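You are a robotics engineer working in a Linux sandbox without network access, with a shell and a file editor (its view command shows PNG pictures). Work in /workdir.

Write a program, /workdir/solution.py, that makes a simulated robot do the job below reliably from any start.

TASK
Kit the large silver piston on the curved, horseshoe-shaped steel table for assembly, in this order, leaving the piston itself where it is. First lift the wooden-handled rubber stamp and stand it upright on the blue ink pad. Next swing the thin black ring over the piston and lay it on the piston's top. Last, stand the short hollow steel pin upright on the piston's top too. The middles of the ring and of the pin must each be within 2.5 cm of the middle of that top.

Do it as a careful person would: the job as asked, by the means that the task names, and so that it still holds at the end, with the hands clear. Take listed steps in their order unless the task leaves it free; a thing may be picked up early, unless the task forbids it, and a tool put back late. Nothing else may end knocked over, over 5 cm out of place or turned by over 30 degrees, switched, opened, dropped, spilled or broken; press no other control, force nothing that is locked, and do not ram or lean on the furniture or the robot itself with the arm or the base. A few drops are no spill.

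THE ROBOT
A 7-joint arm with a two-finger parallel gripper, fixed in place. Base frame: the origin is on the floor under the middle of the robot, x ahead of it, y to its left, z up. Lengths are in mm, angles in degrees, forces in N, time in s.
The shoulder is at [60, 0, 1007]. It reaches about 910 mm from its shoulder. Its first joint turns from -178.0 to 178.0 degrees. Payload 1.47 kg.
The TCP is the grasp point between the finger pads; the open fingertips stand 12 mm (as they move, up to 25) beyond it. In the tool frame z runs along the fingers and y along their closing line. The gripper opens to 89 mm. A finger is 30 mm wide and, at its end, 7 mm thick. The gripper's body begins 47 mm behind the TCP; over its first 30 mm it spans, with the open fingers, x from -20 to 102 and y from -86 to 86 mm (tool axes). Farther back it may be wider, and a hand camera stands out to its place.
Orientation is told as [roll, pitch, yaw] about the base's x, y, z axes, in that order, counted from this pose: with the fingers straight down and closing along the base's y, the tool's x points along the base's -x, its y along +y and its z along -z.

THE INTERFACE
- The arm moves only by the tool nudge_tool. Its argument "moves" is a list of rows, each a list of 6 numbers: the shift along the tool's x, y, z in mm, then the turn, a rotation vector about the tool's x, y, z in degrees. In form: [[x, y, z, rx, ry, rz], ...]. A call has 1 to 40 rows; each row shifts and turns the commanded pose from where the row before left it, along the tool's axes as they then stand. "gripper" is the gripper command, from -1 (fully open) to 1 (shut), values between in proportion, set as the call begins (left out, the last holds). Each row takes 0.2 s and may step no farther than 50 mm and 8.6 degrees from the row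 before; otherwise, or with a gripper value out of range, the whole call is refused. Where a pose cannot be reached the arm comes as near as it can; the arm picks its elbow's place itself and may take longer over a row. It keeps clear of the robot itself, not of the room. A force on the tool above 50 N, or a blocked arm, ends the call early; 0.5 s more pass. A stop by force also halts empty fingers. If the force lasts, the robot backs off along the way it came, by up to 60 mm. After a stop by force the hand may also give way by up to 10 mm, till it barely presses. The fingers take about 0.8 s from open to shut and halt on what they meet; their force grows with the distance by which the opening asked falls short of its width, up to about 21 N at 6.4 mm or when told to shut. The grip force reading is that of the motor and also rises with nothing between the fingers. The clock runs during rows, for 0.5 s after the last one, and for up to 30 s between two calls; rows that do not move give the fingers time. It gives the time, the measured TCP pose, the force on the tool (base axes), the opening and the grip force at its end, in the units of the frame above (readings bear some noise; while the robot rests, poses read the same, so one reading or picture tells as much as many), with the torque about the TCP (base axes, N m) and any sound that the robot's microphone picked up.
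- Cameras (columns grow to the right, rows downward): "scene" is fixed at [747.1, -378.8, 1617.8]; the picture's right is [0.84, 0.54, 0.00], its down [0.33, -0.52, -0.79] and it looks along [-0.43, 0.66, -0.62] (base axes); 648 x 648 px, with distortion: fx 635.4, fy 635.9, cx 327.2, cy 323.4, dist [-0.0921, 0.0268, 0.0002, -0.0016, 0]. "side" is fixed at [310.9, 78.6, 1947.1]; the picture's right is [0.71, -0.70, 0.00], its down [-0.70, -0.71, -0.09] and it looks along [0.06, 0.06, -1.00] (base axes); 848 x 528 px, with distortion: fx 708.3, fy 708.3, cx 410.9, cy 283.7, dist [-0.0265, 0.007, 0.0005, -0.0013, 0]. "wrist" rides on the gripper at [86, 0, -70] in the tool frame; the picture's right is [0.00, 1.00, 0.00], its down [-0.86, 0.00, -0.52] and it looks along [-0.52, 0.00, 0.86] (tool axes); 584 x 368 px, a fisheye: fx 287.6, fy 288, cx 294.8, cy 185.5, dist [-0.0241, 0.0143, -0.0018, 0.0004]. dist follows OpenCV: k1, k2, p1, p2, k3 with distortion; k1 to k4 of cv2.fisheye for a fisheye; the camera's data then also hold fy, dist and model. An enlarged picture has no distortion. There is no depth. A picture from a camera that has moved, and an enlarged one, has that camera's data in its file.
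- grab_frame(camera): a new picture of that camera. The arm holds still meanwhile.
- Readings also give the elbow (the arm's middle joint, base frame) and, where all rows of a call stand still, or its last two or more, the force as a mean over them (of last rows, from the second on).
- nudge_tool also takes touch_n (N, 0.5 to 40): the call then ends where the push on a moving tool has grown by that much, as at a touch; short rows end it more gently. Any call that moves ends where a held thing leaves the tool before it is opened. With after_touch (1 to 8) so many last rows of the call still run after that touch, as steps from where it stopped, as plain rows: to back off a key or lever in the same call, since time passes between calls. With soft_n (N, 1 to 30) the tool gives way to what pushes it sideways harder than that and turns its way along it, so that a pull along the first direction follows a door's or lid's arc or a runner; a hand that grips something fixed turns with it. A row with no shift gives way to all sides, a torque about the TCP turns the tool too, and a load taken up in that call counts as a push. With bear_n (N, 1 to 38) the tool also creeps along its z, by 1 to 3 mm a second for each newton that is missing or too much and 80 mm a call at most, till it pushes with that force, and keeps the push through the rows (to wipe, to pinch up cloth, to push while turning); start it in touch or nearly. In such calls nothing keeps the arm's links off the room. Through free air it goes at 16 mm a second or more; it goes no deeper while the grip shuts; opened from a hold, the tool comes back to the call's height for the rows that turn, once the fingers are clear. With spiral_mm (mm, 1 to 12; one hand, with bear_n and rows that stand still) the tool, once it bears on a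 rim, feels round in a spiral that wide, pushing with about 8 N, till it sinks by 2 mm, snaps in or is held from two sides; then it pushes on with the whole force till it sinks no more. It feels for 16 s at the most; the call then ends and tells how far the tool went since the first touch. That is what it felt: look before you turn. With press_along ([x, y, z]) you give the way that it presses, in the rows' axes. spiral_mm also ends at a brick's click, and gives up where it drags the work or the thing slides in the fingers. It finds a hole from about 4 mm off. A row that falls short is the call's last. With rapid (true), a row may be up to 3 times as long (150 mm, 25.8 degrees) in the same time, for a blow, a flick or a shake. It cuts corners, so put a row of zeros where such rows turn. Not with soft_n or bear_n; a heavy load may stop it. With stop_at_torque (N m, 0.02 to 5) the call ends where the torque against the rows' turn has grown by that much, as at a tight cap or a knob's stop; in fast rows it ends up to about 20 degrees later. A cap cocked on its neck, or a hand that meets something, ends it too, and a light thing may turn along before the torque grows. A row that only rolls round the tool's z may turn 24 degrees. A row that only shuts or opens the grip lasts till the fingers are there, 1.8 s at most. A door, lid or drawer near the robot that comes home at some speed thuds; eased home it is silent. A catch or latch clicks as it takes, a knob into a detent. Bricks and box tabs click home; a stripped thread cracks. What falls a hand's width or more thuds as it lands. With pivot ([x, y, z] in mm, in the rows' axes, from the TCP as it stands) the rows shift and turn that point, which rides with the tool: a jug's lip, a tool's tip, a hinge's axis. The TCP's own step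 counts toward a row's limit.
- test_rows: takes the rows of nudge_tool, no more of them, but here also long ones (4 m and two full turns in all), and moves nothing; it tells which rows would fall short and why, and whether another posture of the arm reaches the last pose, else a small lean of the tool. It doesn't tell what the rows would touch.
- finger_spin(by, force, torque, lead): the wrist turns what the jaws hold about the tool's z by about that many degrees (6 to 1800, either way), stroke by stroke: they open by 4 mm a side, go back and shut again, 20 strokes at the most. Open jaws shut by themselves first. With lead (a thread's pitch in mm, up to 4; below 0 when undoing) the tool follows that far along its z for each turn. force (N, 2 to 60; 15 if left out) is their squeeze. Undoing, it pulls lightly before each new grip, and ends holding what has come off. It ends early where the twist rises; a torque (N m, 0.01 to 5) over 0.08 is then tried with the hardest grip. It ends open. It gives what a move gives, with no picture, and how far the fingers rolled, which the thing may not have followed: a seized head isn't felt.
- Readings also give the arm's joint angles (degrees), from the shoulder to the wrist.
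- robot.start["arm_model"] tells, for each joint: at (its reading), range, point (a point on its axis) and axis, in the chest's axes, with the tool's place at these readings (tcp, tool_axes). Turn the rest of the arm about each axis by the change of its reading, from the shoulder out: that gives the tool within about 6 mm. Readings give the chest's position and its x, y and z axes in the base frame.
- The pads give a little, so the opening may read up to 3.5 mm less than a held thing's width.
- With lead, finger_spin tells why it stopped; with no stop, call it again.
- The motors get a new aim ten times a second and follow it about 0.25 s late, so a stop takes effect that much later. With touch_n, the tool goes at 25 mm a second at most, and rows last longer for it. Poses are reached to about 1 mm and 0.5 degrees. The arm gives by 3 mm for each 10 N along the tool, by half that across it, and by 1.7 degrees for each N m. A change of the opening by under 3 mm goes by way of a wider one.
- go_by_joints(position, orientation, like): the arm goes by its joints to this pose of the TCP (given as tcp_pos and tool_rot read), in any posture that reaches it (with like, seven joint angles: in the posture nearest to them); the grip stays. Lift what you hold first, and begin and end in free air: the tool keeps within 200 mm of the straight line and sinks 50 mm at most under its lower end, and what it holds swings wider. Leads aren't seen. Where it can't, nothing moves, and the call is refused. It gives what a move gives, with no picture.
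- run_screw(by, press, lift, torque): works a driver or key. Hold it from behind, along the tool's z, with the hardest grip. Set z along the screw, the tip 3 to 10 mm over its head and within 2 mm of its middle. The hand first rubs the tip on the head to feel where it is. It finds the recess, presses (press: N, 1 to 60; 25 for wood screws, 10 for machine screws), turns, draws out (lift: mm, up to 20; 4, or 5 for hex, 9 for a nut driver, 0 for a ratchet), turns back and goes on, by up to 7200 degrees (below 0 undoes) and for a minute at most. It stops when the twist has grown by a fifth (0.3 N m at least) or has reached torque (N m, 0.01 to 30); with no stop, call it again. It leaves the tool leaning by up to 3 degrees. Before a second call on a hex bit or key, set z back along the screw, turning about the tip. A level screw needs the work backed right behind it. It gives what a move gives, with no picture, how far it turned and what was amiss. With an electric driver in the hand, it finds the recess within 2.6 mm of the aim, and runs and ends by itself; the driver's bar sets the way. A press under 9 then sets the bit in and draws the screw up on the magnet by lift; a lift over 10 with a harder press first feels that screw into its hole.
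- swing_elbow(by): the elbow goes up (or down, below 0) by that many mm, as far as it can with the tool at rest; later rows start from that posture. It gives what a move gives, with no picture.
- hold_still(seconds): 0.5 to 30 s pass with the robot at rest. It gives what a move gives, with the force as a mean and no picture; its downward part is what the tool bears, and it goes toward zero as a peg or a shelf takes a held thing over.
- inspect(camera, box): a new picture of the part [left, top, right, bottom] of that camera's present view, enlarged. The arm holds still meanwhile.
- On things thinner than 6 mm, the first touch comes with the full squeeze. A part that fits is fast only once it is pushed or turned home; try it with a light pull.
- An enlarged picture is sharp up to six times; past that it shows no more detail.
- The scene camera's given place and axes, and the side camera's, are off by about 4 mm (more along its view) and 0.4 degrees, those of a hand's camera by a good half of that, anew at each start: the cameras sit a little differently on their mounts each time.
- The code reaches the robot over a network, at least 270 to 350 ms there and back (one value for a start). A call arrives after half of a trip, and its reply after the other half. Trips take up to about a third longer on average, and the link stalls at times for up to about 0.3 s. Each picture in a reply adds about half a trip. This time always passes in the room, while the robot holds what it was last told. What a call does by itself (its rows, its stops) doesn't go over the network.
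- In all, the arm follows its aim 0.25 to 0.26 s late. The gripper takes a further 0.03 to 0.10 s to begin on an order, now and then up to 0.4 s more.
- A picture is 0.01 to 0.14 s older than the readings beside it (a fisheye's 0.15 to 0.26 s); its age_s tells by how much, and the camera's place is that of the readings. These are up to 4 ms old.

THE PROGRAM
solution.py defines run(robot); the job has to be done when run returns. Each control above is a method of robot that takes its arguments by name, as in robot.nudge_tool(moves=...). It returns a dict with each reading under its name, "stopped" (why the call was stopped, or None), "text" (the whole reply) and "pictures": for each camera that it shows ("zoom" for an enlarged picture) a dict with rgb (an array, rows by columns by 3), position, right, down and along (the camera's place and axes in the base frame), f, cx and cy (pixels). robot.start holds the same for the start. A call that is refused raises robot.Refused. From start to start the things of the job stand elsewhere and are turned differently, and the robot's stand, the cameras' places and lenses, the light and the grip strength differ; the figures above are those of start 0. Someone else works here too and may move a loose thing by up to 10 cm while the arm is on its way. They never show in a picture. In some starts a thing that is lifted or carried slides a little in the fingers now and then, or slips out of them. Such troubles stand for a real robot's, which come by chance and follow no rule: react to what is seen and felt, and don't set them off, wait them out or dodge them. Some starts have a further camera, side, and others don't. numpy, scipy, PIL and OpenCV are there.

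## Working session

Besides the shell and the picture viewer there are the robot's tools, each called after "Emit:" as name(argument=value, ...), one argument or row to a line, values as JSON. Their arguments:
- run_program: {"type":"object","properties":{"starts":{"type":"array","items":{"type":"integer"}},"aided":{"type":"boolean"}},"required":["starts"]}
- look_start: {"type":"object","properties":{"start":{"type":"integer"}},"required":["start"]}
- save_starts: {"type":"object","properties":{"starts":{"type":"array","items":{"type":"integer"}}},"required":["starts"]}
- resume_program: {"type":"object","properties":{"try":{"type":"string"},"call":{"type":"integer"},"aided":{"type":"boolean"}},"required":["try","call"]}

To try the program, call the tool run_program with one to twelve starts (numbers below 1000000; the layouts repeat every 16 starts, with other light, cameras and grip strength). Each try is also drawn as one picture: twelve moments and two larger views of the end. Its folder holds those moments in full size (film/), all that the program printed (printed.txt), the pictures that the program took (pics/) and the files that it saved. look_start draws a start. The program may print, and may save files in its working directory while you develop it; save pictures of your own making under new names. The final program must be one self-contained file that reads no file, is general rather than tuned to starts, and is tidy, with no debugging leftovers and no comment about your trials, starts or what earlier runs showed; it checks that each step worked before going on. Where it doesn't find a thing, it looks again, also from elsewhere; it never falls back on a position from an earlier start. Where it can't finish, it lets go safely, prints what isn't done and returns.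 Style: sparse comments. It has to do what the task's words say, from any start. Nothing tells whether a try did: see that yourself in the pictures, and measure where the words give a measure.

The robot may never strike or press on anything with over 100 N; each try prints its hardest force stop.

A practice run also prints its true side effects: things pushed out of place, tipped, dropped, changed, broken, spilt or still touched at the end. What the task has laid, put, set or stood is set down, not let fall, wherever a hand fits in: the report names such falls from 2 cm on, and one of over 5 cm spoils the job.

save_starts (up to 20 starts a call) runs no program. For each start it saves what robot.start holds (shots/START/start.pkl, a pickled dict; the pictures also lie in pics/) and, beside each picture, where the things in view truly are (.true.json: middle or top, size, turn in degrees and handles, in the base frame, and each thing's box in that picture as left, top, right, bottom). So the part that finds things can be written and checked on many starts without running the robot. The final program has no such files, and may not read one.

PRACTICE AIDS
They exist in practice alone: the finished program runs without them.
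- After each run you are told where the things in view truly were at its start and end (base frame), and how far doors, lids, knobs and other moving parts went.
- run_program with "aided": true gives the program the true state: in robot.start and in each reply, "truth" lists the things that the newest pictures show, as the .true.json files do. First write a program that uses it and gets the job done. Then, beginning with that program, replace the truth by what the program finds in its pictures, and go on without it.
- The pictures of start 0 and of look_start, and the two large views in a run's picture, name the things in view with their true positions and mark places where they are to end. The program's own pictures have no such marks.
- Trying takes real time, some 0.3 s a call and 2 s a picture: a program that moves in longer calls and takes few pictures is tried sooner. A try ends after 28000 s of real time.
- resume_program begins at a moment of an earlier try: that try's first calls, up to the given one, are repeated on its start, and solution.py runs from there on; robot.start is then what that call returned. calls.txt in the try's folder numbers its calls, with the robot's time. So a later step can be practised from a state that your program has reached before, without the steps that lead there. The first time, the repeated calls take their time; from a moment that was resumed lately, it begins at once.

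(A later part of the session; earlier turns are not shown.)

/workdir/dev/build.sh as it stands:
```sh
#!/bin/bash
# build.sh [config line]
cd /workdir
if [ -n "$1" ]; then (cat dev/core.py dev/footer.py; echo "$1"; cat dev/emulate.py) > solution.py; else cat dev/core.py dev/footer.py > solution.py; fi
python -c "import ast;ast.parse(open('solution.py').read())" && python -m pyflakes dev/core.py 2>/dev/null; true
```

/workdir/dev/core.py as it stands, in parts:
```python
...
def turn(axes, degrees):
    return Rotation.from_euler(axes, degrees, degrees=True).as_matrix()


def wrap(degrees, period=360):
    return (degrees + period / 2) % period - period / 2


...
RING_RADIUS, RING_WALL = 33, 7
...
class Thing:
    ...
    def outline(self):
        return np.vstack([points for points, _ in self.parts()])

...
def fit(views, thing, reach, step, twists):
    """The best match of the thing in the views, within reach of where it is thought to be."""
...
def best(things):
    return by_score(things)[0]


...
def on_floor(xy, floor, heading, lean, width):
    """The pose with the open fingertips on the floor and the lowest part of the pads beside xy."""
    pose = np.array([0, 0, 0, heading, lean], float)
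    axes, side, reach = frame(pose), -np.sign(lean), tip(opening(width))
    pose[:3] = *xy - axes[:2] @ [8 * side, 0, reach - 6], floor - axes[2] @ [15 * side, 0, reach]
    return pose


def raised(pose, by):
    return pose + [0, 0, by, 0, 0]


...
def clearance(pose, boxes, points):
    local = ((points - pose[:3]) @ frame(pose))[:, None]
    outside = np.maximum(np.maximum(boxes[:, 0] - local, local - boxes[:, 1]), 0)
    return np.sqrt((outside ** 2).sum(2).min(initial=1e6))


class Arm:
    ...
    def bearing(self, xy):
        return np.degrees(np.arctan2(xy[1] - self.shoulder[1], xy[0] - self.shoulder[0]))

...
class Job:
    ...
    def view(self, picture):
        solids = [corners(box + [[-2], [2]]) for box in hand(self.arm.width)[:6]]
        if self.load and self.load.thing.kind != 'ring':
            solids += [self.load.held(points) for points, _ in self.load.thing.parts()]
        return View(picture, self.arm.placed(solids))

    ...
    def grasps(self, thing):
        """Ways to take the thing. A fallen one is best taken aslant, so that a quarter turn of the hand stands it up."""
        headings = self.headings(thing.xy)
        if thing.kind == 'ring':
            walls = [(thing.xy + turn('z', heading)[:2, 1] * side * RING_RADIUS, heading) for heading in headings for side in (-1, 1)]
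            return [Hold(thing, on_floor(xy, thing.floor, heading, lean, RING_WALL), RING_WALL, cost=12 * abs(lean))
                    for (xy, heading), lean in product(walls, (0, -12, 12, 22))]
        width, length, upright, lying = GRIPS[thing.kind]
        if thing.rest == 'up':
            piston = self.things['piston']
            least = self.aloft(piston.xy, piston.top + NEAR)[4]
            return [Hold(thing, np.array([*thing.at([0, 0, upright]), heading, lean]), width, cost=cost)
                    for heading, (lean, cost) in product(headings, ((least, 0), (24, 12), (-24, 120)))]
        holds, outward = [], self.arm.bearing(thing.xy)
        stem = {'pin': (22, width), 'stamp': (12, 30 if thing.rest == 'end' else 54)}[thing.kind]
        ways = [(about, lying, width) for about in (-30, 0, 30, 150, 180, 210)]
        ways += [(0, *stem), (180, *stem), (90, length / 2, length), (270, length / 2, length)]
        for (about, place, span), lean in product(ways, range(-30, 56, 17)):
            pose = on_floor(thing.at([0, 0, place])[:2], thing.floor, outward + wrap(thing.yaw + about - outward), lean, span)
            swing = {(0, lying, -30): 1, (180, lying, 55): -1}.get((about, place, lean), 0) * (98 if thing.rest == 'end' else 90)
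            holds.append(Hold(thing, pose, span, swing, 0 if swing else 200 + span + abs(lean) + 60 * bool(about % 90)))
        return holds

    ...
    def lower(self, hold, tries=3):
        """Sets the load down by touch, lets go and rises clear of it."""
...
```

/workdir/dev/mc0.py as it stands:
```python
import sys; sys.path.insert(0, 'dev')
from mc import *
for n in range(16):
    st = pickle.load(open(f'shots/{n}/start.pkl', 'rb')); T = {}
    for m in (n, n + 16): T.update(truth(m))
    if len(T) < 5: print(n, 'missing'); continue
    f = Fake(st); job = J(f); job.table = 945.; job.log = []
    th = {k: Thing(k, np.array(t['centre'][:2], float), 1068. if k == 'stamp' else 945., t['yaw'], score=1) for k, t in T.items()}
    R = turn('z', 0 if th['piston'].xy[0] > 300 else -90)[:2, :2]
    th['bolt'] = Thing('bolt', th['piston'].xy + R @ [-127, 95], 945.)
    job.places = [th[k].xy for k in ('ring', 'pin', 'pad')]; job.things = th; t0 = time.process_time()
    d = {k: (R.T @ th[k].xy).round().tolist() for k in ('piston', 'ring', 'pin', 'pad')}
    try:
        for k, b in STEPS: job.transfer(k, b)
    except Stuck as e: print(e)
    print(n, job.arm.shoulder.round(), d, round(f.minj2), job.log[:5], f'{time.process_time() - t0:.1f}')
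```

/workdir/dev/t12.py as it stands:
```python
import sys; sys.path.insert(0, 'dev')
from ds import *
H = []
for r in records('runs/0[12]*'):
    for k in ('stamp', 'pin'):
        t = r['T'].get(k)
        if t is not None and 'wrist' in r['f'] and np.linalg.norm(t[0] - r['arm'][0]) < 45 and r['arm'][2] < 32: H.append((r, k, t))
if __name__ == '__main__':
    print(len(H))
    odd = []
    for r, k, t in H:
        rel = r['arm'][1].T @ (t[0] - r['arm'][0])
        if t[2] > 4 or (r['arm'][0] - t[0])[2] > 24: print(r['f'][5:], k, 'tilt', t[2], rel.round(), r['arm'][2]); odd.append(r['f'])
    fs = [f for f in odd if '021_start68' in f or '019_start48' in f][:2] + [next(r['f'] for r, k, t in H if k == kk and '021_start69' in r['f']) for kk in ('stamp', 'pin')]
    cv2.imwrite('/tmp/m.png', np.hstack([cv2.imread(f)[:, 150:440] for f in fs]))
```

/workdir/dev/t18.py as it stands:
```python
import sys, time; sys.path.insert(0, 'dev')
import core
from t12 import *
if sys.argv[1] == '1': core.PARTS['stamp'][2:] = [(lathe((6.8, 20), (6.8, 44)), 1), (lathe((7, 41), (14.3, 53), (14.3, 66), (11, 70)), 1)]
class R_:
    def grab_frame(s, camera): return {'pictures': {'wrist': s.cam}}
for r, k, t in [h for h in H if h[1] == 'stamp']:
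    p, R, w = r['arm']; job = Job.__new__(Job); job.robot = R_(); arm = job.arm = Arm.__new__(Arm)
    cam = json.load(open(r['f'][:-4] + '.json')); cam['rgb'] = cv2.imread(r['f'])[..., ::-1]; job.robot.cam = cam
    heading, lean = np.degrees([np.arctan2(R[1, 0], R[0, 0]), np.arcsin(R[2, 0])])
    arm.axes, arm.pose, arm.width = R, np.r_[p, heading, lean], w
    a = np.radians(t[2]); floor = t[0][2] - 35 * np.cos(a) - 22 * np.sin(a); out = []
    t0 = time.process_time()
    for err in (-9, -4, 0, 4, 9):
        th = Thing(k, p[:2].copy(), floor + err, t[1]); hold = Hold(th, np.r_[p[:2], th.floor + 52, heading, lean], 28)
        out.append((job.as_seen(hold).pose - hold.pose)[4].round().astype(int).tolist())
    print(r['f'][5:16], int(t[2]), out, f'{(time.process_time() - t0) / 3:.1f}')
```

Emit:
run_program(
  starts=[68,70,71,72,73,74],
  aided=true,
)

```text
start 68: the program ran to its end; ended at 50 s after 21 calls; force stops 0; side effects: none; picture: runs/025_start68/film.png
truly, at the start (base frame, mm): rubber stamp middle [665.0, 105.0, 1103.0], turned 0.0 degrees; ink pad middle [178.0, 308.0, 951.0], turned -136.0 degrees; piston ring middle [506.0, 84.0, 947.0], turned 48.0 degrees; large piston middle [665.0, 105.0, 1007.0], turned 25.0 degrees; piston pin middle [357.0, 242.0, 975.0], turned 6.0 degrees; small piston middle [500.0, -310.0, 932.0], turned -10.0 degrees; gauge plunger middle [40.0, -340.0, 1122.0], slid to -0.0 (shut 0.0, open 28.0); parts scale middle [300.0, -380.0, 909.0], turned 0.0 degrees; small piston middle [615.0, -315.0, 932.0], turned -3.0 degrees; parts scale tare button middle [355.0, -466.0, 919.0], slid to -0.0 (shut 0.0, open 2.0); height gauge middle [40.0, -300.0, 1025.0], turned 0.0 degrees
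truly, at the end (base frame, mm): rubber stamp middle [665.0, 105.0, 1103.0], turned 0.0 degrees; ink pad middle [178.0, 308.0, 951.0], turned -136.0 degrees; piston ring middle [506.0, 84.0, 947.0], turned 48.0 degrees; large piston middle [665.0, 105.0, 1007.0], turned 25.0 degrees; piston pin middle [357.0, 242.0, 975.0], turned 6.0 degrees
truly, parts that move: gauge plunger slides from 0 (shut) to 28 (open) mm: -0 at the start, -0 to -0 on the way, -0 at the end; parts scale tare button slides from 0 (shut) to 2 (open) mm: -0 at the start, -0 to -0 on the way, -0 at the end
       ~~~~~~~~~~~^^^^^^^^^^^^^^^^^^^^^^^^^^^^^^^^^^^^^^^^
  File "solution.py", line 1001, in _follow2
    job, rng, kinds = _J
    ^^^^^^^^^^^^^^^
ValueError: too many values to unpack (expected 3)

cpu 23 pick:too many values to unpack (expecte

start 70: the program ran to its end; ended at 49 s after 20 calls; force stops 0; side effects: none; picture: runs/025_start70/film.png
truly, at the start (base frame, mm): rubber stamp middle [615.0, 105.0, 1103.0], turned 0.0 degrees; ink pad middle [155.0, 302.0, 951.0], turned 51.0 degrees; piston ring middle [383.0, 142.0, 947.0], turned -10.0 degrees; large piston middle [615.0, 105.0, 1007.0], turned 25.0 degrees; piston pin middle [240.0, 339.0, 975.0], turned -109.0 degrees; gauge plunger middle [-10.0, -340.0, 1122.0], slid to -0.0 (shut 0.0, open 28.0); small piston middle [450.0, -310.0, 932.0], turned -10.0 degrees; parts scale middle [250.0, -380.0, 909.0], turned 0.0 degrees
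truly, at the end (base frame, mm): rubber stamp middle [615.0, 105.0, 1103.0], turned 0.0 degrees; ink pad middle [155.0, 302.0, 951.0], turned 51.0 degrees; piston ring middle [383.0, 142.0, 947.0], turned -10.0 degrees; large piston middle [615.0, 105.0, 1007.0], turned 25.0 degrees; piston pin middle [240.0, 339.0, 975.0], turned -109.0 degrees
truly, parts that move: gauge plunger slides from 0 (shut) to 28 (open) mm: -0 at the start, -0 to -0 on the way, -0 at the end
       ~~~~~~~~~~~^^^^^^^^^^^^^^^^^^^^^^^^^^^^^^^^^^^^^^^^
  File "solution.py", line 1001, in _follow2
    job, rng, kinds = _J
    ^^^^^^^^^^^^^^^
ValueError: too many values to unpack (expected 3)

cpu 23 pick:too many values to unpack (expecte

start 71: the program ran to its end; ended at 50 s after 20 calls; force stops 0; side effects: none; picture: runs/025_start71/film.png
truly, at the start (base frame, mm): rubber stamp middle [615.0, 105.0, 1103.0], turned 0.0 degrees; ink pad middle [100.0, 351.0, 951.0], turned -6.0 degrees; piston ring middle [426.0, 178.0, 947.0], turned -114.0 degrees; large piston middle [615.0, 105.0, 1007.0], turned 25.0 degrees; piston pin middle [320.0, 294.0, 975.0], turned -109.0 degrees
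truly, at the end (base frame, mm): rubber stamp middle [615.0, 105.0, 1103.0], turned 0.0 degrees; ink pad middle [100.0, 351.0, 951.0], turned -6.0 degrees; piston ring middle [426.0, 178.0, 947.0], turned -114.0 degrees; large piston middle [615.0, 105.0, 1007.0], turned 25.0 degrees; piston pin middle [320.0, 294.0, 975.0], turned -109.0 degrees
       ~~~~~~~~~~~^^^^^^^^^^^^^^^^^^^^^^^^^^^^^^^^^^^^^^^^
  File "solution.py", line 1001, in _follow2
    job, rng, kinds = _J
    ^^^^^^^^^^^^^^^
ValueError: too many values to unpack (expected 3)

cpu 24 pick:too many values to unpack (expecte

start 72: the program ran to its end; ended at 48 s after 21 calls; force stops 0; side effects: none; picture: runs/025_start72/film.png
truly, at the start (base frame, mm): rubber stamp middle [665.0, 105.0, 1103.0], turned 0.0 degrees; ink pad middle [243.0, 305.0, 951.0], turned 127.0 degrees; piston ring middle [399.0, 232.0, 947.0], turned 132.0 degrees; large piston middle [665.0, 105.0, 1007.0], turned 25.0 degrees; piston pin middle [509.0, 54.0, 975.0], turned -11.0 degrees
truly, at the end (base frame, mm): rubber stamp middle [665.0, 105.0, 1103.0], turned 0.0 degrees; ink pad middle [243.0, 305.0, 951.0], turned 127.0 degrees; piston ring middle [399.0, 232.0, 947.0], turned 132.0 degrees; large piston middle [665.0, 105.0, 1007.0], turned 25.0 degrees; piston pin middle [509.0, 54.0, 975.0], turned -11.0 degrees
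       ~~~~~~~~~~~^^^^^^^^^^^^^^^^^^^^^^^^^^^^^^^^^^^^^^^^
  File "solution.py", line 1001, in _follow2
    job, rng, kinds = _J
    ^^^^^^^^^^^^^^^
ValueError: too many values to unpack (expected 3)

cpu 21 pick:too many values to unpack (expecte

start 73: the program ran to its end; ended at 47 s after 21 calls; force stops 0; side effects: none; picture: runs/025_start73/film.png
truly, at the start (base frame, mm): rubber stamp middle [665.0, 105.0, 1103.0], turned 0.0 degrees; ink pad middle [275.0, 174.0, 951.0], turned -177.0 degrees; piston ring middle [467.0, 154.0, 947.0], turned 166.0 degrees; large piston middle [665.0, 105.0, 1007.0], turned 25.0 degrees; piston pin middle [473.0, 56.0, 975.0], turned 179.0 degrees
truly, at the end (base frame, mm): rubber stamp middle [665.0, 105.0, 1103.0], turned 0.0 degrees; ink pad middle [275.0, 174.0, 951.0], turned -177.0 degrees; piston ring middle [467.0, 154.0, 947.0], turned 166.0 degrees; large piston middle [665.0, 105.0, 1007.0], turned 25.0 degrees; piston pin middle [473.0, 56.0, 975.0], turned 179.0 degrees
       ~~~~~~~~~~~^^^^^^^^^^^^^^^^^^^^^^^^^^^^^^^^^^^^^^^^
  File "solution.py", line 1001, in _follow2
    job, rng, kinds = _J
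    ^^^^^^^^^^^^^^^
ValueError: too many values to unpack (expected 3)

cpu 21 pick:too many values to unpack (expecte

start 74: the program ran to its end; ended at 49 s after 21 calls; force stops 0; side effects: none; picture: runs/025_start74/film.png
truly, at the start (base frame, mm): rubber stamp middle [665.0, 105.0, 1103.0], turned 0.0 degrees; ink pad middle [187.0, 332.0, 951.0], turned 99.0 degrees; piston ring middle [471.0, 111.0, 947.0], turned 49.0 degrees; large piston middle [665.0, 105.0, 1007.0], turned 25.0 degrees; piston pin middle [190.0, 201.0, 975.0], turned 135.0 degrees
truly, at the end (base frame, mm): rubber stamp middle [665.0, 105.0, 1103.0], turned 0.0 degrees; ink pad middle [187.0, 332.0, 951.0], turned 99.0 degrees; piston ring middle [471.0, 111.0, 947.0], turned 49.0 degrees; large piston middle [665.0, 105.0, 1007.0], turned 25.0 degrees; piston pin middle [190.0, 201.0, 975.0], turned 135.0 degrees
       ~~~~~~~~~~~^^^^^^^^^^^^^^^^^^^^^^^^^^^^^^^^^^^^^^^^
  File "solution.py", line 1001, in _follow2
    job, rng, kinds = _J
    ^^^^^^^^^^^^^^^
ValueError: too many values to unpack (expected 3)

cpu 23 pick:too many values to unpack (expecte
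```

```bash
cd /workdir; sed -i 's/job, rng, kinds = _J$/job, rng, kinds = _J[:3]/' dev/emulate.py; grep -n "_J\[:3\]" dev/emulate.py; dev/build.sh "_SEED=1; _KINDS=[]; _ASKEW=[18, 26, 32, -18, -26]"; grep -n "def as_seen" -A 16 dev/core.py
```

```text
12:    job, rng, kinds = _J[:3]
797:    def as_seen(self, hold):
798-        """The hold with the least tilt in the fingers that explains the wooden outline of the stamp as it touches down."""
799-        arm, parts = self.arm, [points for points, _ in hold.thing.parts()]
800-        picture = self.robot.grab_frame(camera='wrist')['pictures']['wrist']
801-        view = View(picture, arm.placed(corners(box) for box in hand(arm.width)[[0, 1, 3, 4]]))
802-        wood, rated = np.clip(10 * view.warmth - 2.5, -1, 1) * view.valid, []
803-        for tilt, ahead, up in product(range(-30, 43, 6), range(-15, 19, 3), range(-15, 31, 3)):
804-            guess = replace(hold, pose=hold.pose + [*turn('z', hold.pose[3]) @ [ahead, 0, up], 0, tilt])
805-            solids = arm.placed(guess.held(points) for points in parts)
806-            if abs(solids[0][:, 2].min() - hold.thing.floor - 4) < 9:
807-                rated.append(((wood * view.cover(solids)).sum(), abs(tilt), guess))
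808-        most = max((score for score, _, _ in rated), default=0)
809-        likely = [entry for entry in rated if entry[0] > max(0.94 * most, 500)]
810-        return min(likely, key=lambda entry: (entry[1], -entry[0]))[2] if likely else hold
811-
812-    def lower(self, hold, tries=3):
813-        """Sets the load down by touch, lets go and rises clear of it."""
```

Emit:
run_program(
  starts=[68,70,71,72,73,74],
  aided=true,
)

```text
start 68: the program ran to its end; ended at 98 s after 43 calls; force stops 0; side effects: none; picture: runs/026_start68/film.png
truly, at the start (base frame, mm): rubber stamp middle [665.0, 105.0, 1103.0], turned 0.0 degrees; ink pad middle [178.0, 308.0, 951.0], turned -136.0 degrees; piston ring middle [506.0, 84.0, 947.0], turned 48.0 degrees; large piston middle [665.0, 105.0, 1007.0], turned 25.0 degrees; piston pin middle [357.0, 242.0, 975.0], turned 6.0 degrees; small piston middle [500.0, -310.0, 932.0], turned -10.0 degrees; gauge plunger middle [40.0, -340.0, 1122.0], slid to -0.0 (shut 0.0, open 28.0); parts scale middle [300.0, -380.0, 909.0], turned 0.0 degrees; small piston middle [615.0, -315.0, 932.0], turned -3.0 degrees; parts scale tare button middle [355.0, -466.0, 919.0], slid to -0.0 (shut 0.0, open 2.0); height gauge middle [40.0, -300.0, 1025.0], turned 0.0 degrees
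truly, at the end (base frame, mm): rubber stamp middle [182.0, 308.0, 993.0], turned -152.0 degrees; ink pad middle [178.0, 308.0, 951.0], turned -136.0 degrees; piston ring middle [506.0, 84.0, 947.0], turned 48.0 degrees; large piston middle [665.0, 105.0, 1007.0], turned 25.0 degrees; piston pin middle [357.0, 242.0, 975.0], turned 6.0 degrees
truly, parts that move: gauge plunger slides from 0 (shut) to 28 (open) mm: -0 at the start, -0 to -0 on the way, -0 at the end; parts scale tare button slides from 0 (shut) to 2 (open) mm: -0 at the start, -0 to -0 on the way, -0 at the end
askew [7.0, 1.0, 1.0, 0.0, 26.0]
seen [-3.0, -1.0, 6.0, 0.0, 24.0]
seen [0.0, 0.0, -3.0, 0.0, 0.0]
cpu 23

start 70: the program ran to its end; ended at 98 s after 42 calls; force stops 0; side effects: none; picture: runs/026_start70/film.png
truly, at the start (base frame, mm): rubber stamp middle [615.0, 105.0, 1103.0], turned 0.0 degrees; ink pad middle [155.0, 302.0, 951.0], turned 51.0 degrees; piston ring middle [383.0, 142.0, 947.0], turned -10.0 degrees; large piston middle [615.0, 105.0, 1007.0], turned 25.0 degrees; piston pin middle [240.0, 339.0, 975.0], turned -109.0 degrees; gauge plunger middle [-10.0, -340.0, 1122.0], slid to -0.0 (shut 0.0, open 28.0); small piston middle [450.0, -310.0, 932.0], turned -10.0 degrees; parts scale middle [250.0, -380.0, 909.0], turned 0.0 degrees
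truly, at the end (base frame, mm): rubber stamp middle [155.0, 300.0, 993.0], turned -158.0 degrees; ink pad middle [155.0, 302.0, 951.0], turned 51.0 degrees; piston ring middle [383.0, 142.0, 947.0], turned -10.0 degrees; large piston middle [615.0, 105.0, 1007.0], turned 25.0 degrees; piston pin middle [240.0, 339.0, 975.0], turned -109.0 degrees
truly, parts that move: gauge plunger slides from 0 (shut) to 28 (open) mm: -0 at the start, -0 to -0 on the way, -0 at the end
askew [-0.0, -0.0, 3.0, 0.0, 18.0]
seen [-5.0, -3.0, 12.0, 0.0, 12.0]
seen [0.0, 0.0, 0.0, 0.0, 0.0]
cpu 23

start 71: the program ran to its end; ended at 135 s after 61 calls; force stops 0; side effects: none; picture: runs/026_start71/film.png
truly, at the start (base frame, mm): rubber stamp middle [615.0, 105.0, 1103.0], turned 0.0 degrees; ink pad middle [100.0, 351.0, 951.0], turned -6.0 degrees; piston ring middle [426.0, 178.0, 947.0], turned -114.0 degrees; large piston middle [615.0, 105.0, 1007.0], turned 25.0 degrees; piston pin middle [320.0, 294.0, 975.0], turned -109.0 degrees
truly, at the end (base frame, mm): rubber stamp middle [102.0, 351.0, 993.0], turned -8.0 degrees; ink pad middle [100.0, 350.0, 951.0], turned -6.0 degrees; piston ring middle [426.0, 178.0, 947.0], turned -114.0 degrees; large piston middle [615.0, 105.0, 1007.0], turned 25.0 degrees; piston pin middle [320.0, 294.0, 975.0], turned -109.0 degrees
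askew [4.0, 1.0, 4.0, 0.0, 26.0]
seen [12.0, 1.0, 15.0, 0.0, 18.0]
seen [0.0, 0.0, 0.0, 0.0, 0.0]
seen [2.0, 2.0, 3.0, 0.0, 0.0]
cpu 26 put_on:there is no way to set the load do

start 72: the program ran to its end; ended at 91 s after 42 calls; force stops 0; side effects: none; picture: runs/026_start72/film.png
truly, at the start (base frame, mm): rubber stamp middle [665.0, 105.0, 1103.0], turned 0.0 degrees; ink pad middle [243.0, 305.0, 951.0], turned 127.0 degrees; piston ring middle [399.0, 232.0, 947.0], turned 132.0 degrees; large piston middle [665.0, 105.0, 1007.0], turned 25.0 degrees; piston pin middle [509.0, 54.0, 975.0], turned -11.0 degrees
truly, at the end (base frame, mm): rubber stamp middle [245.0, 300.0, 993.0], turned -50.0 degrees; ink pad middle [243.0, 305.0, 951.0], turned 127.0 degrees; piston ring middle [399.0, 232.0, 947.0], turned 132.0 degrees; large piston middle [665.0, 105.0, 1007.0], turned 25.0 degrees; piston pin middle [509.0, 54.0, 975.0], turned -11.0 degrees
askew [5.0, 1.0, 5.0, 0.0, 26.0]
seen [7.0, -6.0, 15.0, 0.0, 24.0]
seen [-2.0, 2.0, -6.0, 0.0, 0.0]
cpu 22

start 73: the program ran to its end; ended at 149 s after 70 calls; force stops 0; side effects: none; picture: runs/026_start73/film.png
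truly, at the start (base frame, mm): rubber stamp middle [665.0, 105.0, 1103.0], turned 0.0 degrees; ink pad middle [275.0, 174.0, 951.0], turned -177.0 degrees; piston ring middle [467.0, 154.0, 947.0], turned 166.0 degrees; large piston middle [665.0, 105.0, 1007.0], turned 25.0 degrees; piston pin middle [473.0, 56.0, 975.0], turned 179.0 degrees
truly, at the end (base frame, mm): rubber stamp middle [275.0, 172.0, 993.0], turned 154.0 degrees; ink pad middle [275.0, 174.0, 951.0], turned -177.0 degrees; piston ring middle [467.0, 154.0, 947.0], turned 166.0 degrees; large piston middle [665.0, 105.0, 1007.0], turned 25.0 degrees; piston pin middle [473.0, 56.0, 975.0], turned 179.0 degrees
askew [6.0, 1.0, 9.0, 0.0, 18.0]
seen [-18.0, 0.0, 18.0, 0.0, 6.0]
askew [1.0, -1.0, 7.0, 0.0, 18.0]
seen [1.0, -9.0, 15.0, 0.0, 12.0]
seen [0.0, 0.0, 0.0, 0.0, 0.0]
cpu 40

start 74: the program ran to its end; ended at 172 s after 74 calls; force stops 0; side effects: none; picture: runs/026_start74/film.png
truly, at the start (base frame, mm): rubber stamp middle [665.0, 105.0, 1103.0], turned 0.0 degrees; ink pad middle [187.0, 332.0, 951.0], turned 99.0 degrees; piston ring middle [471.0, 111.0, 947.0], turned 49.0 degrees; large piston middle [665.0, 105.0, 1007.0], turned 25.0 degrees; piston pin middle [190.0, 201.0, 975.0], turned 135.0 degrees
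truly, at the end (base frame, mm): rubber stamp middle [188.0, 332.0, 993.0], turned 101.0 degrees; ink pad middle [187.0, 332.0, 951.0], turned 99.0 degrees; piston ring middle [449.0, 107.0, 947.0], turned 69.0 degrees; large piston middle [665.0, 105.0, 1007.0], turned 25.0 degrees; piston pin middle [190.0, 201.0, 975.0], turned 135.0 degrees
askew [3.0, 1.0, 8.0, 0.0, 18.0]
seen [0.0, 0.0, -9.0, 0.0, 6.0]
seen [3.0, -0.0, 3.0, 0.0, 6.0]
cpu 44 put_on: 17: the held thing left the tool;
```

```bash
cd /workdir; python dev/log.py 026_start73 20 50 stamp | cut -c1-170; echo ======; python dev/log.py 026_start71 25 42 stamp | cut -c1-170
```

```text
#20 n1 [664,106,1181] [0,12,-170] F-0 w58.0/0 j[10,26,-1,50,0,92,0]
#21 n6 [669,107,1182] [0,30,-169] F0 w58.0/0 j[11,6,-1,86,0,58,0]
#22 n11 T4 [670,108,1128] [-0,29,-170] F-0 w58.0/0 j[10,6,0,95,0,49,0]
#23 n4 g1 [670,108,1128] [-0,29,-170] F0 w28.5/24 j[11,6,0,95,0,49,0]
TRUE rubber stamp [665,107,1103] yaw 0 tilt 3 rel [-5,-1,-25]
#24 n4 [667,106,1142] [0,30,-169] F-0 w28.5/25 j[10,5,0,94,0,51,0]
TRUE rubber stamp [663,104,1118] yaw 1 tilt 3 rel [-4,-2,-24]
#25 n6 [668,106,1163] [0,12,-169] F-0 w28.5/24 j[10,24,0,56,0,88,0]
TRUE rubber stamp [656,103,1141] yaw 0 tilt 18 rel [-12,-3,-22]
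> put_on(pad)
#26 n40 [273,175,1044] [0,12,-1] F-1 w28.5/25 j[50,-32,-13,132,1,89,-139]
TRUE rubber stamp [286,176,1022] yaw 169 tilt 18 rel [12,0,-22]
#27 n1 [274,175,1042] [0,11,-0] F-0 w28.5/25 j[50,-33,-13,132,1,88,-140]
TRUE rubber stamp [288,176,1020] yaw 169 tilt 18 rel [13,1,-22]
carry H[274,175,1009,179,12]w28sw0
#29 n1 [276,172,1042] [0,12,-0] F-0 w28.5/25 j[50,-32,-13,132,1,89,-140]
TRUE rubber stamp [290,173,1020] yaw 169 tilt 18 rel [13,0,-22]
#30 n23 T2 [276,173,1022] [0,12,-0] F0 w28.5/25 j[50,-32,-13,135,1,86,-140] | row 13: the force on the tool changed by as much as was ask
TRUE rubber stamp [290,174,1000] yaw 169 tilt 18 rel [13,1,-22]
#32 n4 g-0 [276,173,1022] [0,12,-0] F0 w58.0/0 j[50,-32,-13,135,1,86,-140]
TRUE rubber stamp [301,177,993] yaw 170 tilt 0 rel [24,4,-29]
#33 n5 [276,172,1070] [0,12,-0] F0 w58.0/0 j[50,-32,-13,127,1,93,-140]
> find(stamp)
#34 n8 [319,211,1229] [0,12,-0] F0 w58.0/0 j[51,-11,-15,82,5,117,-140]
#35 fly [321,208,1231] [-0,12,-141] F0 w58.0/0 j[38,-30,0,103,0,94,0]
refine <stamp up 293,177 z959 yaw172 s0.48>
confirm <stamp up 275,172 z959 yaw169 s1.00>) = None
#38 fly [351,164,1231] [-0,12,-150] F0 w58.0/0 j[29,-30,0,103,0,94,0]
#40 fly [284,248,1231] [0,11,-132] F1 w58.0/0 j[46,-30,1,104,0,94,0]
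search [<stamp up 297,174 z959 yaw165 s0.75>,<stamp up 293,174 z959 yaw165 s0.68>,<stamp end 281,176 z959 yaw180 s0.32> ..46]
#42 fly [329,198,1231] [0,11,-143] F0 w58.0/0 j[36,-29,0,103,0,94,0]
refine <stamp up 300,178 z959 yaw169 s0.86>
confirm <stamp up 297,175 z959 yaw172 s1.07>) = <stamp up 300,178 z959 yaw169 s0.86>
> pick(<stamp up 300,178 z959 yaw169 s0.86>)
#45 fly [299,177,1232] [-0,12,116] F-0 w58.0/0 j[44,-23,2,95,-11,112,105]
fly_over H[300,178,1011,-63,12]w28sw0
#46 n8 [300,179,1070] [0,12,116] F1 w58.0/0 j[44,-32,2,129,-11,87,109]
refine <stamp up 302,178 z959 yaw169 s0.81>
#48 n1 [302,177,1071] [0,11,116] F0 w58.0/0 j[44,-32,1,129,-10,87,109]
#49 n6 [302,176,1071] [0,29,116] F-0 w58.0/0 j[42,-27,12,127,-21,93,117]
#50 n11 T4 [302,175,1017] [-0,30,116] F-0 w58.0/0 j[44,-27,11,136,-22,85,121]
======
#25 n35 [102,347,1041] [0,12,-176] F-1 w28.2/28 j[34,-39,43,130,14,76,65]
TRUE rubber stamp [90,347,1023] yaw -9 tilt 26 rel [-12,-0,-18]
carry H[101,348,1010,3,12]w28sw0
#27 n1 [97,348,1043] [0,11,-177] F-1 w28.2/27 j[36,-38,42,130,14,76,67]
TRUE rubber stamp [85,348,1025] yaw -9 tilt 26 rel [-12,-0,-18]
#28 n23 T2 [96,350,1019] [0,11,-177] F-0 w28.2/27 j[36,-38,44,133,14,72,67] | row 14: the force on the tool changed by as much as was ask
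TRUE rubber stamp [84,350,1001] yaw -9 tilt 26 rel [-12,-0,-18]
#30 n3 [97,349,1034] [0,11,-177] F-0 w28.2/28 j[36,-38,42,131,14,75,67]
TRUE rubber stamp [85,349,1016] yaw -9 tilt 26 rel [-12,0,-18]
!! put_on(pad) Setback('there is no way to set the load down')
> put_on_table()
#31 n11 [235,296,1034] [-0,30,151] F0 w28.2/27 j[19,-37,47,132,-4,74,90]
TRUE rubber stamp [230,299,1014] yaw -39 tilt 8 rel [-5,2,-20]
carry H[236,295,1012,-28,30]w28sw0
#32 n1 [235,295,1034] [0,30,151] F-0 w28.2/28 j[19,-37,47,132,-4,74,90]
#33 n17 T2 [236,295,1004] [-0,30,151] F0 w28.2/27 j[19,-36,49,137,-4,69,92] | row 16: the force on the tool changed by as much as was ask
TRUE rubber stamp [231,299,983] yaw -39 tilt 8 rel [-5,3,-21]
#35 n4 g-0 [236,295,1004] [-0,30,150] F0 w57.5/0 j[19,-36,49,136,-4,69,92]
TRUE rubber stamp [227,302,980] yaw -40 tilt 0 rel [-9,6,-24]
#36 n5 [236,295,1053] [0,30,150] F0 w57.5/0 j[18,-37,47,130,-4,77,89]
#37 n4 g-1 [236,295,1053] [0,30,151] F0 w88.1/0 j[18,-37,47,130,-4,77,89]
> find(stamp)
#38 n8 [235,295,1229] [0,30,150] F-0 w88.1/0 j[12,-30,45,96,-10,101,80]
#39 fly [225,301,1229] [-0,12,-118] F0 w88.1/0 j[59,-28,1,103,1,93,-1]
refine <stamp up 227,298 z944 yaw-39 s0.92>
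confirm <stamp up 225,301 z944 yaw-39 s1.00>) = <stamp up 227,298 z944 yaw-39 s0.92>
> pick(<stamp up 227,298 z944 yaw-39 s0.92>)
#42 fly [227,298,1230] [-0,12,-169] F0 w88.1/0 j[64,-24,2,99,-9,99,54]
fly_over H[227,298,996,10,12]w28sw0
```

```bash
cd /workdir; python dev/log.py 026_start74 22 60 stamp brief | cut -c1-170; grep -n "TRUE piston ring" runs/026_start74/out.txt; grep -n "^ *#2[4-9]\|^ *#3[0-9]" runs/026_start74/out.txt | cut -c1-60 | head -3
```

```text
TRUE rubber stamp [665,103,1103] yaw 0 tilt 3 rel [-2,0,-24]
TRUE rubber stamp [666,102,1107] yaw 0 tilt 1 rel [-2,-0,-34]
TRUE rubber stamp [656,99,1112] yaw 1 tilt 9 rel [-12,-3,-49]
> put_on(pad)
#26 n34 [436,151,1026] [0,12,-151] F0 w0.0/12 j[17,-24,3,134,3,58,-10] | row 17: the held thing left the tool; the commanded pose is
TRUE rubber stamp [456,141,966] yaw -135 tilt 107 rel [19,-10,-60]
TRUE piston ring [442,117,947] yaw 68 tilt 0 rel [5,-34,-79]
!! put_on(pad) Setback('stopped in row 17: the held thing left the tool; the commanded pose is now the measured one')
> find(stamp)
search [<ring up 444,112 z944 yaw0 s0.36>]
search [<stamp end 442,118 z944 yaw225 s0.66>,<stamp end 442,120 z944 yaw225 s0.55>,<stamp side 442,120 z944 yaw240 s0.41> ..46]
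confirm <stamp end 441,120 z944 yaw225 s1.00>) = <stamp end 442,122 z944 yaw225 s0.75>
> pick(<stamp end 442,122 z944 yaw225 s0.75>)
fly_over H[442,122,970,-135,-30]w28sw98
#42 n16 T2 [441,131,971] [0,-30,45] F0 w57.9/0 j[12,-29,2,153,30,34,127] | row 10: the force on the tool changed by as much as was ask
TRUE rubber stamp [456,143,966] yaw -139 tilt 107 rel [14,11,-9]
TRUE piston ring [449,107,947] yaw 69 tilt 0 rel [7,-24,-28]
TRUE rubber stamp [455,143,981] yaw -139 tilt 107 rel [13,12,-9]
> put_on_table()
TRUE rubber stamp [347,227,1000] yaw 100 tilt 9 rel [3,-11,-17]
carry H[343,237,998,-81,68]w28sw0
TRUE rubber stamp [348,225,1001] yaw 100 tilt 10 rel [3,-11,-16]
#48 n16 T2 [344,236,1001] [0,67,98] F0 w28.4/21 j[34,24,35,100,-42,124,155] | row 10: the force on the tool changed by as much as was ask
TRUE rubber stamp [348,225,984] yaw 100 tilt 10 rel [3,-11,-17]
TRUE rubber stamp [349,231,980] yaw 100 tilt 0 rel [4,-5,-21]
> find(stamp)
confirm <stamp up 345,226 z944 yaw-82 s1.00>) = <stamp up 350,227 z944 yaw-79 s0.89>
> pick(<stamp up 350,227 z944 yaw-79 s0.89>)
fly_over H[350,227,996,-2,12]w28sw0
5:          TRUE piston ring [471.0, 111.0, 947.0] yaw 49.0 tilt 0 rel [-185.3, 6.8, -286.6]
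68:          TRUE piston ring [442.0, 117.0, 947.0] yaw 68.0 tilt 0 rel [5.4, -34.0, -79.3]
107:          TRUE piston ring [449.0, 107.0, 947.0] yaw 69.0 tilt 0 rel [7.2, -24.1, -28.5]
61: #24 nudge_tool moves=4 t54.7 [668.0, 102.4, 1141.8] [0.1
63:#25 nudge_tool moves=6 t56.7 [668.0, 102.1, 1161.9] [-0.1
66:  #26 nudge_tool moves=34 t60.9 [436.6, 151.0, 1026.3] [0
```

```bash
cd /workdir; sed -i 's/max(0.94 \* most, 500)/max(0.96 * most, 500)/' dev/core.py; python dev/t18.py 0 | grep -v "\[0, 0, 0, 0, 0\]"; cp dev/core.py dev/core_v4.py
awk 'length > 120 {print NR": "length": "$0}' dev/core.py
python - <<'E'
import ast, re, collections
s = open('/workdir/dev/core.py').read(); t = ast.parse(s)
names = collections.Counter(re.findall(r'[A-Za-z_]\w*', s))
for n in ast.walk(t):
    if isinstance(n, (ast.FunctionDef, ast.ClassDef)) and names[n.name] < 2: print('unused def', n.name)
    if isinstance(n, ast.FunctionDef):
        st = {x.id for x in ast.walk(n) if isinstance(x, ast.Name) and isinstance(x.ctx, ast.Store)} | {a.arg for a in n.args.args}
        ld = {x.id for x in ast.walk(n) if isinstance(x, ast.Name) and isinstance(x.ctx, ast.Load)}
        if st - ld - {'_', 'self'}: print('unused in', n.name, st - ld - {'_', 'self'})
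for n in t.body:
    if isinstance(n, ast.Assign):
        for x in ast.walk(n.targets[0]):
            if isinstance(x, ast.Name) and names[x.id] < 2: print('unused const', x.id)
at = collections.Counter(x.attr for x in ast.walk(t) if isinstance(x, ast.Attribute) and isinstance(x.ctx, ast.Load))
print({x.attr for x in ast.walk(t) if isinstance(x, ast.Attribute) and isinstance(x.ctx, ast.Store) and not at[x.attr]})
E
```

```text
012_start0/ 1 [0, 0, 0, 0, 6] 0.7
013_start17 1 [0, 0, 6, 6, 12] 0.8
013_start30 3 [0, 0, 0, 0, 6] 0.7
015_start33 7 [0, 0, 0, 6, 12] 0.7
016_start36 9 [-6, -6, 0, 0, 0] 0.7
016_start37 5 [6, -6, 6, 0, 0] 0.7
016_start41 1 [0, 0, 0, 6, 6] 0.8
017_start43 2 [0, 0, 0, 0, 6] 0.8
018_start53 0 [0, 0, 0, 0, 6] 0.7
019_start60 0 [0, 0, 0, 0, 6] 0.7
020_start62 6 [0, 0, 0, 0, 6] 0.8
020_start64 3 [0, 0, 0, 0, 6] 0.7
021_start68 26 [24, 24, 30, 30, 30] 0.6
026_start68 26 [24, 30, 30, 30, 30] 0.6
026_start68 26 [24, 24, 30, 30, 30] 0.6
026_start68 2 [0, 0, 0, 0, 6] 0.6
026_start70 18 [12, 18, 18, 18, 24] 0.6
026_start70 18 [12, 18, 18, 18, 24] 0.6
026_start70 6 [0, 0, 0, 6, 6] 0.6
026_start71 26 [18, 18, 24, 24, 30] 0.6
026_start71 26 [18, 18, 24, 24, 30] 0.6
026_start71 8 [0, 0, 0, 6, 6] 0.7
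026_start72 27 [24, 24, 24, 30, 30] 0.8
026_start72 26 [24, 24, 24, 30, 30] 0.7
026_start73 18 [12, 12, 12, 12, 18] 0.8
026_start73 18 [12, 12, 12, 12, 18] 0.8
026_start73 18 [12, 12, 12, 18, 18] 0.7
026_start73 18 [12, 12, 12, 18, 18] 0.7
026_start73 6 [0, 0, 0, 0, 6] 0.7
026_start74 10 [6, 6, 6, 6, 6] 0.6
026_start74 3 [0, 6, 6, 12, 12] 0.6
026_start74 3 [0, 6, 6, 6, 12] 0.6
127: 123:         points = np.vstack([foot + (self.outline() - foot) * [a, a, b] for a in (1, 0.4) for b in (1, 0.8, 0.6, 0.4, 0.2)])
195: 127:             colour = cv2.morphologyEx(image.mean(2), cv2.MORPH_BLACKHAT if tint == 'dark' else cv2.MORPH_TOPHAT, kernel) - 0.05
377: 126:         """The degrees left before an end stop, a straight elbow or wrist, or an upper arm that leans into the room behind."""
504: 132:         half = min(height / 2 - 1, (np.ptp(thing.outline()[:, 0]) / 2 + 55) * view.cam['f'] / np.linalg.norm(view.eye - thing.mark))
548: 121:         """Where the thing was; then the likeliest places round there, seen from two sides; then those in all cameras."""
583: 131:             piston = best(replace(p, score=p.score + 2 * fit(self.views, s, 24, 3, s.yaws).score) for p, s in zip(pistons, stamps))
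633: 123:         """A straight way; but a load meets or leaves the piston on the ring's side, well over the table, and unturning."""
673: 136:             yield min(lowest - thing.floor, *(clearance(raised(hold.pose, share * hold.depth), boxes, points) for share in (0, 0.5, 1)))
701: 121:         """Ways to take the thing. A fallen one is best taken aslant, so that a quarter turn of the hand stands it up."""
704: 134:             walls = [(thing.xy + turn('z', heading)[:2, 1] * side * RING_RADIUS, heading) for heading in headings for side in (-1, 1)]
718: 126:             pose = on_floor(thing.at([0, 0, place])[:2], thing.floor, outward + wrap(thing.yaw + about - outward), lean, span)
719: 129:             swing = {(0, lying, -30): 1, (180, lying, 55): -1}.get((about, place, lean), 0) * (98 if thing.rest == 'end' else 90)
798: 123:         """The hold with the least tilt in the fingers that explains the wooden outline of the stamp as it touches down."""
847: 128:                 self.lower(replace(hold, thing=replace(hold.thing, xy=seen.xy), pose=hold.pose + [*seen.xy - base.xy, 0, 0, 0]))
unused def run
set()
```

```bash
cd /workdir; python - <<'E'
s = open('dev/core.py').read()
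def rep(a, b):
    global s
    assert s.count(a) == 1, a
    s = s.replace(a, b)
rep("""        points = np.vstack([foot + (self.outline() - foot) * [a, a, b] for a in (1, 0.4) for b in (1, 0.8, 0.6, 0.4, 0.2)])
""", """        shell = self.outline() - foot
        points = np.vstack([foot + shell * [a, a, b] for a in (1, 0.4) for b in (1, 0.8, 0.6, 0.4, 0.2)])
""")
rep("""            colour = cv2.morphologyEx(image.mean(2), cv2.MORPH_BLACKHAT if tint == 'dark' else cv2.MORPH_TOPHAT, kernel) - 0.05
""", """            hat = cv2.MORPH_BLACKHAT if tint == 'dark' else cv2.MORPH_TOPHAT
            colour = cv2.morphologyEx(image.mean(2), hat, kernel) - 0.05
""")
rep("The degrees left before an end stop, a straight elbow or wrist, or an upper arm that leans into the room behind.",
    "The degrees left before an end stop, a straight elbow or wrist, or an upper arm that leans far back.")
rep("""        half = min(height / 2 - 1, (np.ptp(thing.outline()[:, 0]) / 2 + 55) * view.cam['f'] / np.linalg.norm(view.eye - thing.mark))
""", """        scale = view.cam['f'] / np.linalg.norm(view.eye - thing.mark)
        half = min(height / 2 - 1, (np.ptp(thing.outline()[:, 0]) / 2 + 55) * scale)
""")
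rep("Where the thing was; then the likeliest places round there, seen from two sides; then those in all cameras.",
    "Where the thing was; then likely places round there, seen from two sides; then those in all cameras.")
rep("""            piston = best(replace(p, score=p.score + 2 * fit(self.views, s, 24, 3, s.yaws).score) for p, s in zip(pistons, stamps))
""", """            piston = best(replace(p, score=p.score + 2 * fit(self.views, s, 24, 3, s.yaws).score)
                          for p, s in zip(pistons, stamps))
""")
rep("A straight way; but a load meets or leaves the piston on the ring's side, well over the table, and unturning.",
    "A straight way; but a load meets or leaves the piston well over the table, on the side where the ring lay.")
rep("""            yield min(lowest - thing.floor, *(clearance(raised(hold.pose, share * hold.depth), boxes, points) for share in (0, 0.5, 1)))
""", """            poses = [raised(hold.pose, share * hold.depth) for share in (0, 0.5, 1)]
            yield min(lowest - thing.floor, *(clearance(pose, boxes, points) for pose in poses))
""")
rep("Ways to take the thing. A fallen one is best taken aslant, so that a quarter turn of the hand stands it up.",
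    "Ways to take the thing. A fallen one is best taken aslant, so that a quarter turn stands it up.")
rep("""            walls = [(thing.xy + turn('z', heading)[:2, 1] * side * RING_RADIUS, heading) for heading in headings for side in (-1, 1)]
""", """            walls = [(thing.xy + turn('z', heading)[:2, 1] * side * RING_RADIUS, heading)
                     for heading in headings for side in (-1, 1)]
""")
rep("""            pose = on_floor(thing.at([0, 0, place])[:2], thing.floor, outward + wrap(thing.yaw + about - outward), lean, span)
            swing = {(0, lying, -30): 1, (180, lying, 55): -1}.get((about, place, lean), 0) * (98 if thing.rest == 'end' else 90)
""", """            heading = outward + wrap(thing.yaw + about - outward)
            pose = on_floor(thing.at([0, 0, place])[:2], thing.floor, heading, lean, span)
            swing = {(0, lying, -30): quarter, (180, lying, 55): -quarter}.get((about, place, lean), 0)
""")
rep("""        holds, outward = [], self.arm.bearing(thing.xy)
""", """        holds, outward, quarter = [], self.arm.bearing(thing.xy), 98 if thing.rest == 'end' else 90
""")
rep("The hold with the least tilt in the fingers that explains the wooden outline of the stamp as it touches down.",
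    "The hold with the least tilt in the fingers that explains the stamp's wooden outline as it touches down.")
rep("""                self.lower(replace(hold, thing=replace(hold.thing, xy=seen.xy), pose=hold.pose + [*seen.xy - base.xy, 0, 0, 0]))
""", """                pose = hold.pose + [*seen.xy - base.xy, 0, 0, 0]
                self.lower(replace(hold, thing=replace(hold.thing, xy=seen.xy), pose=pose))
""")
rep("""        \"\"\"Sets the load down by touch, lets go and rises clear of it.\"\"\"""", """        \"\"\"Sets the load down by touch, rights it if it has tilted in the fingers, lets go and rises clear.\"\"\"""")
open('dev/core.py', 'w').write(s)
E
awk 'length > 120 {print NR": "length": "$0}' dev/core.py; python -c "import ast;ast.parse(open('dev/core.py').read())"; python dev/mc0.py 2>&1 | tail -5; cp dev/core.py solution.py; md5sum solution.py; grep -n "truth\|open(" solution.py
```

```text
           ~~~~~~~~~~~~^^^^^^
  File "/workdir/dev/core.py", line 807, in as_seen
    picture = self.robot.grab_frame(camera='wrist')['pictures']['wrist']
              ^^^^^^^^^^^^^^^^^^^^^
AttributeError: 'Fake' object has no attribute 'grab_frame'
75096a570ca95532a307b774624da4d8  solution.py
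```

```bash
cd /workdir; sed -n 1,12p dev/mc.py | cut -c1-140; sed -i '0,/^from core import \*/s//from core import *\nJob.as_seen = lambda self, hold: hold/' dev/mc.py; python dev/mc0.py 2>&1 | tail -18 | cut -c1-160
```

```text
import sys, pickle, json, glob, time, numpy as np
sys.path.insert(0, 'dev')
import core
from core import *
NAMES = {'rubber stamp': 'stamp', 'ink pad': 'pad', 'piston ring': 'ring', 'large piston': 'piston', 'piston pin': 'pin'}
def truth(n):
    T = {}
    for f in glob.glob(f'shots/{n}/pics/*.true.json'):
        d = json.load(open(f)); d = d if isinstance(d, list) else next(v for v in d.values() if isinstance(v, list))
        for t in d:
            if t['name'] in NAMES: T[NAMES[t['name']]] = t
    return T
0 [  60.   -0. 1007.] {'piston': [615.0, 105.0], 'ring': [447.0, 122.0], 'pin': [121.0, 239.0], 'pad': [266.0, 219.0]} -43 ['G12/0.0/28', 'G0/0.0/7', 'G24/0.0/2
1 [  60.    0. 1007.] {'piston': [615.0, 105.0], 'ring': [393.0, 108.0], 'pin': [207.0, 218.0], 'pad': [94.0, 329.0]} -40 ['G12/0.0/28', 'G0/0.0/7', 'G12/0.0/22
2 [  60.   -0. 1007.] {'piston': [665.0, 105.0], 'ring': [460.0, 142.0], 'pin': [175.0, 310.0], 'pad': [330.0, 249.0]} -37 ['G12/0.0/28', 'G0/0.0/7', 'G12/0.0/2
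3 [  60.    0. 1007.] {'piston': [665.0, 105.0], 'ring': [442.0, 178.0], 'pin': [376.0, 290.0], 'pad': [229.0, 262.0]} -40 ['G12/0.0/28', 'G0/0.0/7', 'G12/0.0/2
4 [  60.   -0. 1007.] {'piston': [665.0, 105.0], 'ring': [506.0, 84.0], 'pin': [357.0, 242.0], 'pad': [178.0, 308.0]} -30 ['G12/0.0/28', 'G0/0.0/7', 'G12/0.0/22
5 [  60.    0. 1007.] {'piston': [665.0, 105.0], 'ring': [416.0, 172.0], 'pin': [153.0, 254.0], 'pad': [176.0, 357.0]} -33 ['G12/0.0/28', 'G0/0.0/7', 'G12/0.0/2
6 [  60.   -0. 1007.] {'piston': [615.0, 105.0], 'ring': [383.0, 142.0], 'pin': [240.0, 339.0], 'pad': [155.0, 302.0]} -34 ['G12/0.0/28', 'G0/0.0/7', 'G12/0.0/2
7 [  60.    0. 1007.] {'piston': [615.0, 105.0], 'ring': [426.0, 178.0], 'pin': [320.0, 294.0], 'pad': [100.0, 351.0]} -42 ['G12/0.0/28', 'G0/0.0/7', 'G12/0.0/2
8 [  60.   -0. 1007.] {'piston': [665.0, 105.0], 'ring': [399.0, 232.0], 'pin': [509.0, 54.0], 'pad': [243.0, 305.0]} -28 ['G12/0.0/28', 'G0/0.0/7', 'G24/0.0/22
9 [  60.   -0. 1007.] {'piston': [665.0, 105.0], 'ring': [467.0, 154.0], 'pin': [473.0, 56.0], 'pad': [275.0, 174.0]} -33 ['G12/0.0/28', 'G0/0.0/7', 'G12/0.0/22
10 [  60.    0. 1007.] {'piston': [665.0, 105.0], 'ring': [471.0, 111.0], 'pin': [190.0, 201.0], 'pad': [187.0, 332.0]} -43 ['G12/0.0/28', 'G0/0.0/7', 'G24/0.0/
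11 [  60.   -0. 1007.] {'piston': [615.0, 105.0], 'ring': [274.0, 170.0], 'pin': [188.0, 176.0], 'pad': [421.0, 152.0]} -40 ['G12/0.0/28', 'G0/0.0/7', 'G24/0.0/
12 [  60.    0. 1007.] {'piston': [665.0, 105.0], 'ring': [473.0, 142.0], 'pin': [295.0, 142.0], 'pad': [260.0, 240.0]} -33 ['G12/0.0/28', 'G0/0.0/7', 'G12/0.0/
13 [  60.    0. 1007.] {'piston': [665.0, 105.0], 'ring': [289.0, 235.0], 'pin': [406.0, 129.0], 'pad': [167.0, 271.0]} -43 ['G12/0.0/28', 'G0/0.0/7', 'G12/0.0/
14 [  60.   -0. 1007.] {'piston': [615.0, 105.0], 'ring': [361.0, 124.0], 'pin': [122.0, 263.0], 'pad': [229.0, 248.0]} -42 ['G12/0.0/28', 'G0/0.0/7', 'G24/0.0/
15 [  60.   -0. 1007.] {'piston': [615.0, 105.0], 'ring': [421.0, 177.0], 'pin': [144.0, 287.0], 'pad': [234.0, 221.0]} -42 ['G12/0.0/28', 'G0/0.0/7', 'G12/0.0/
```

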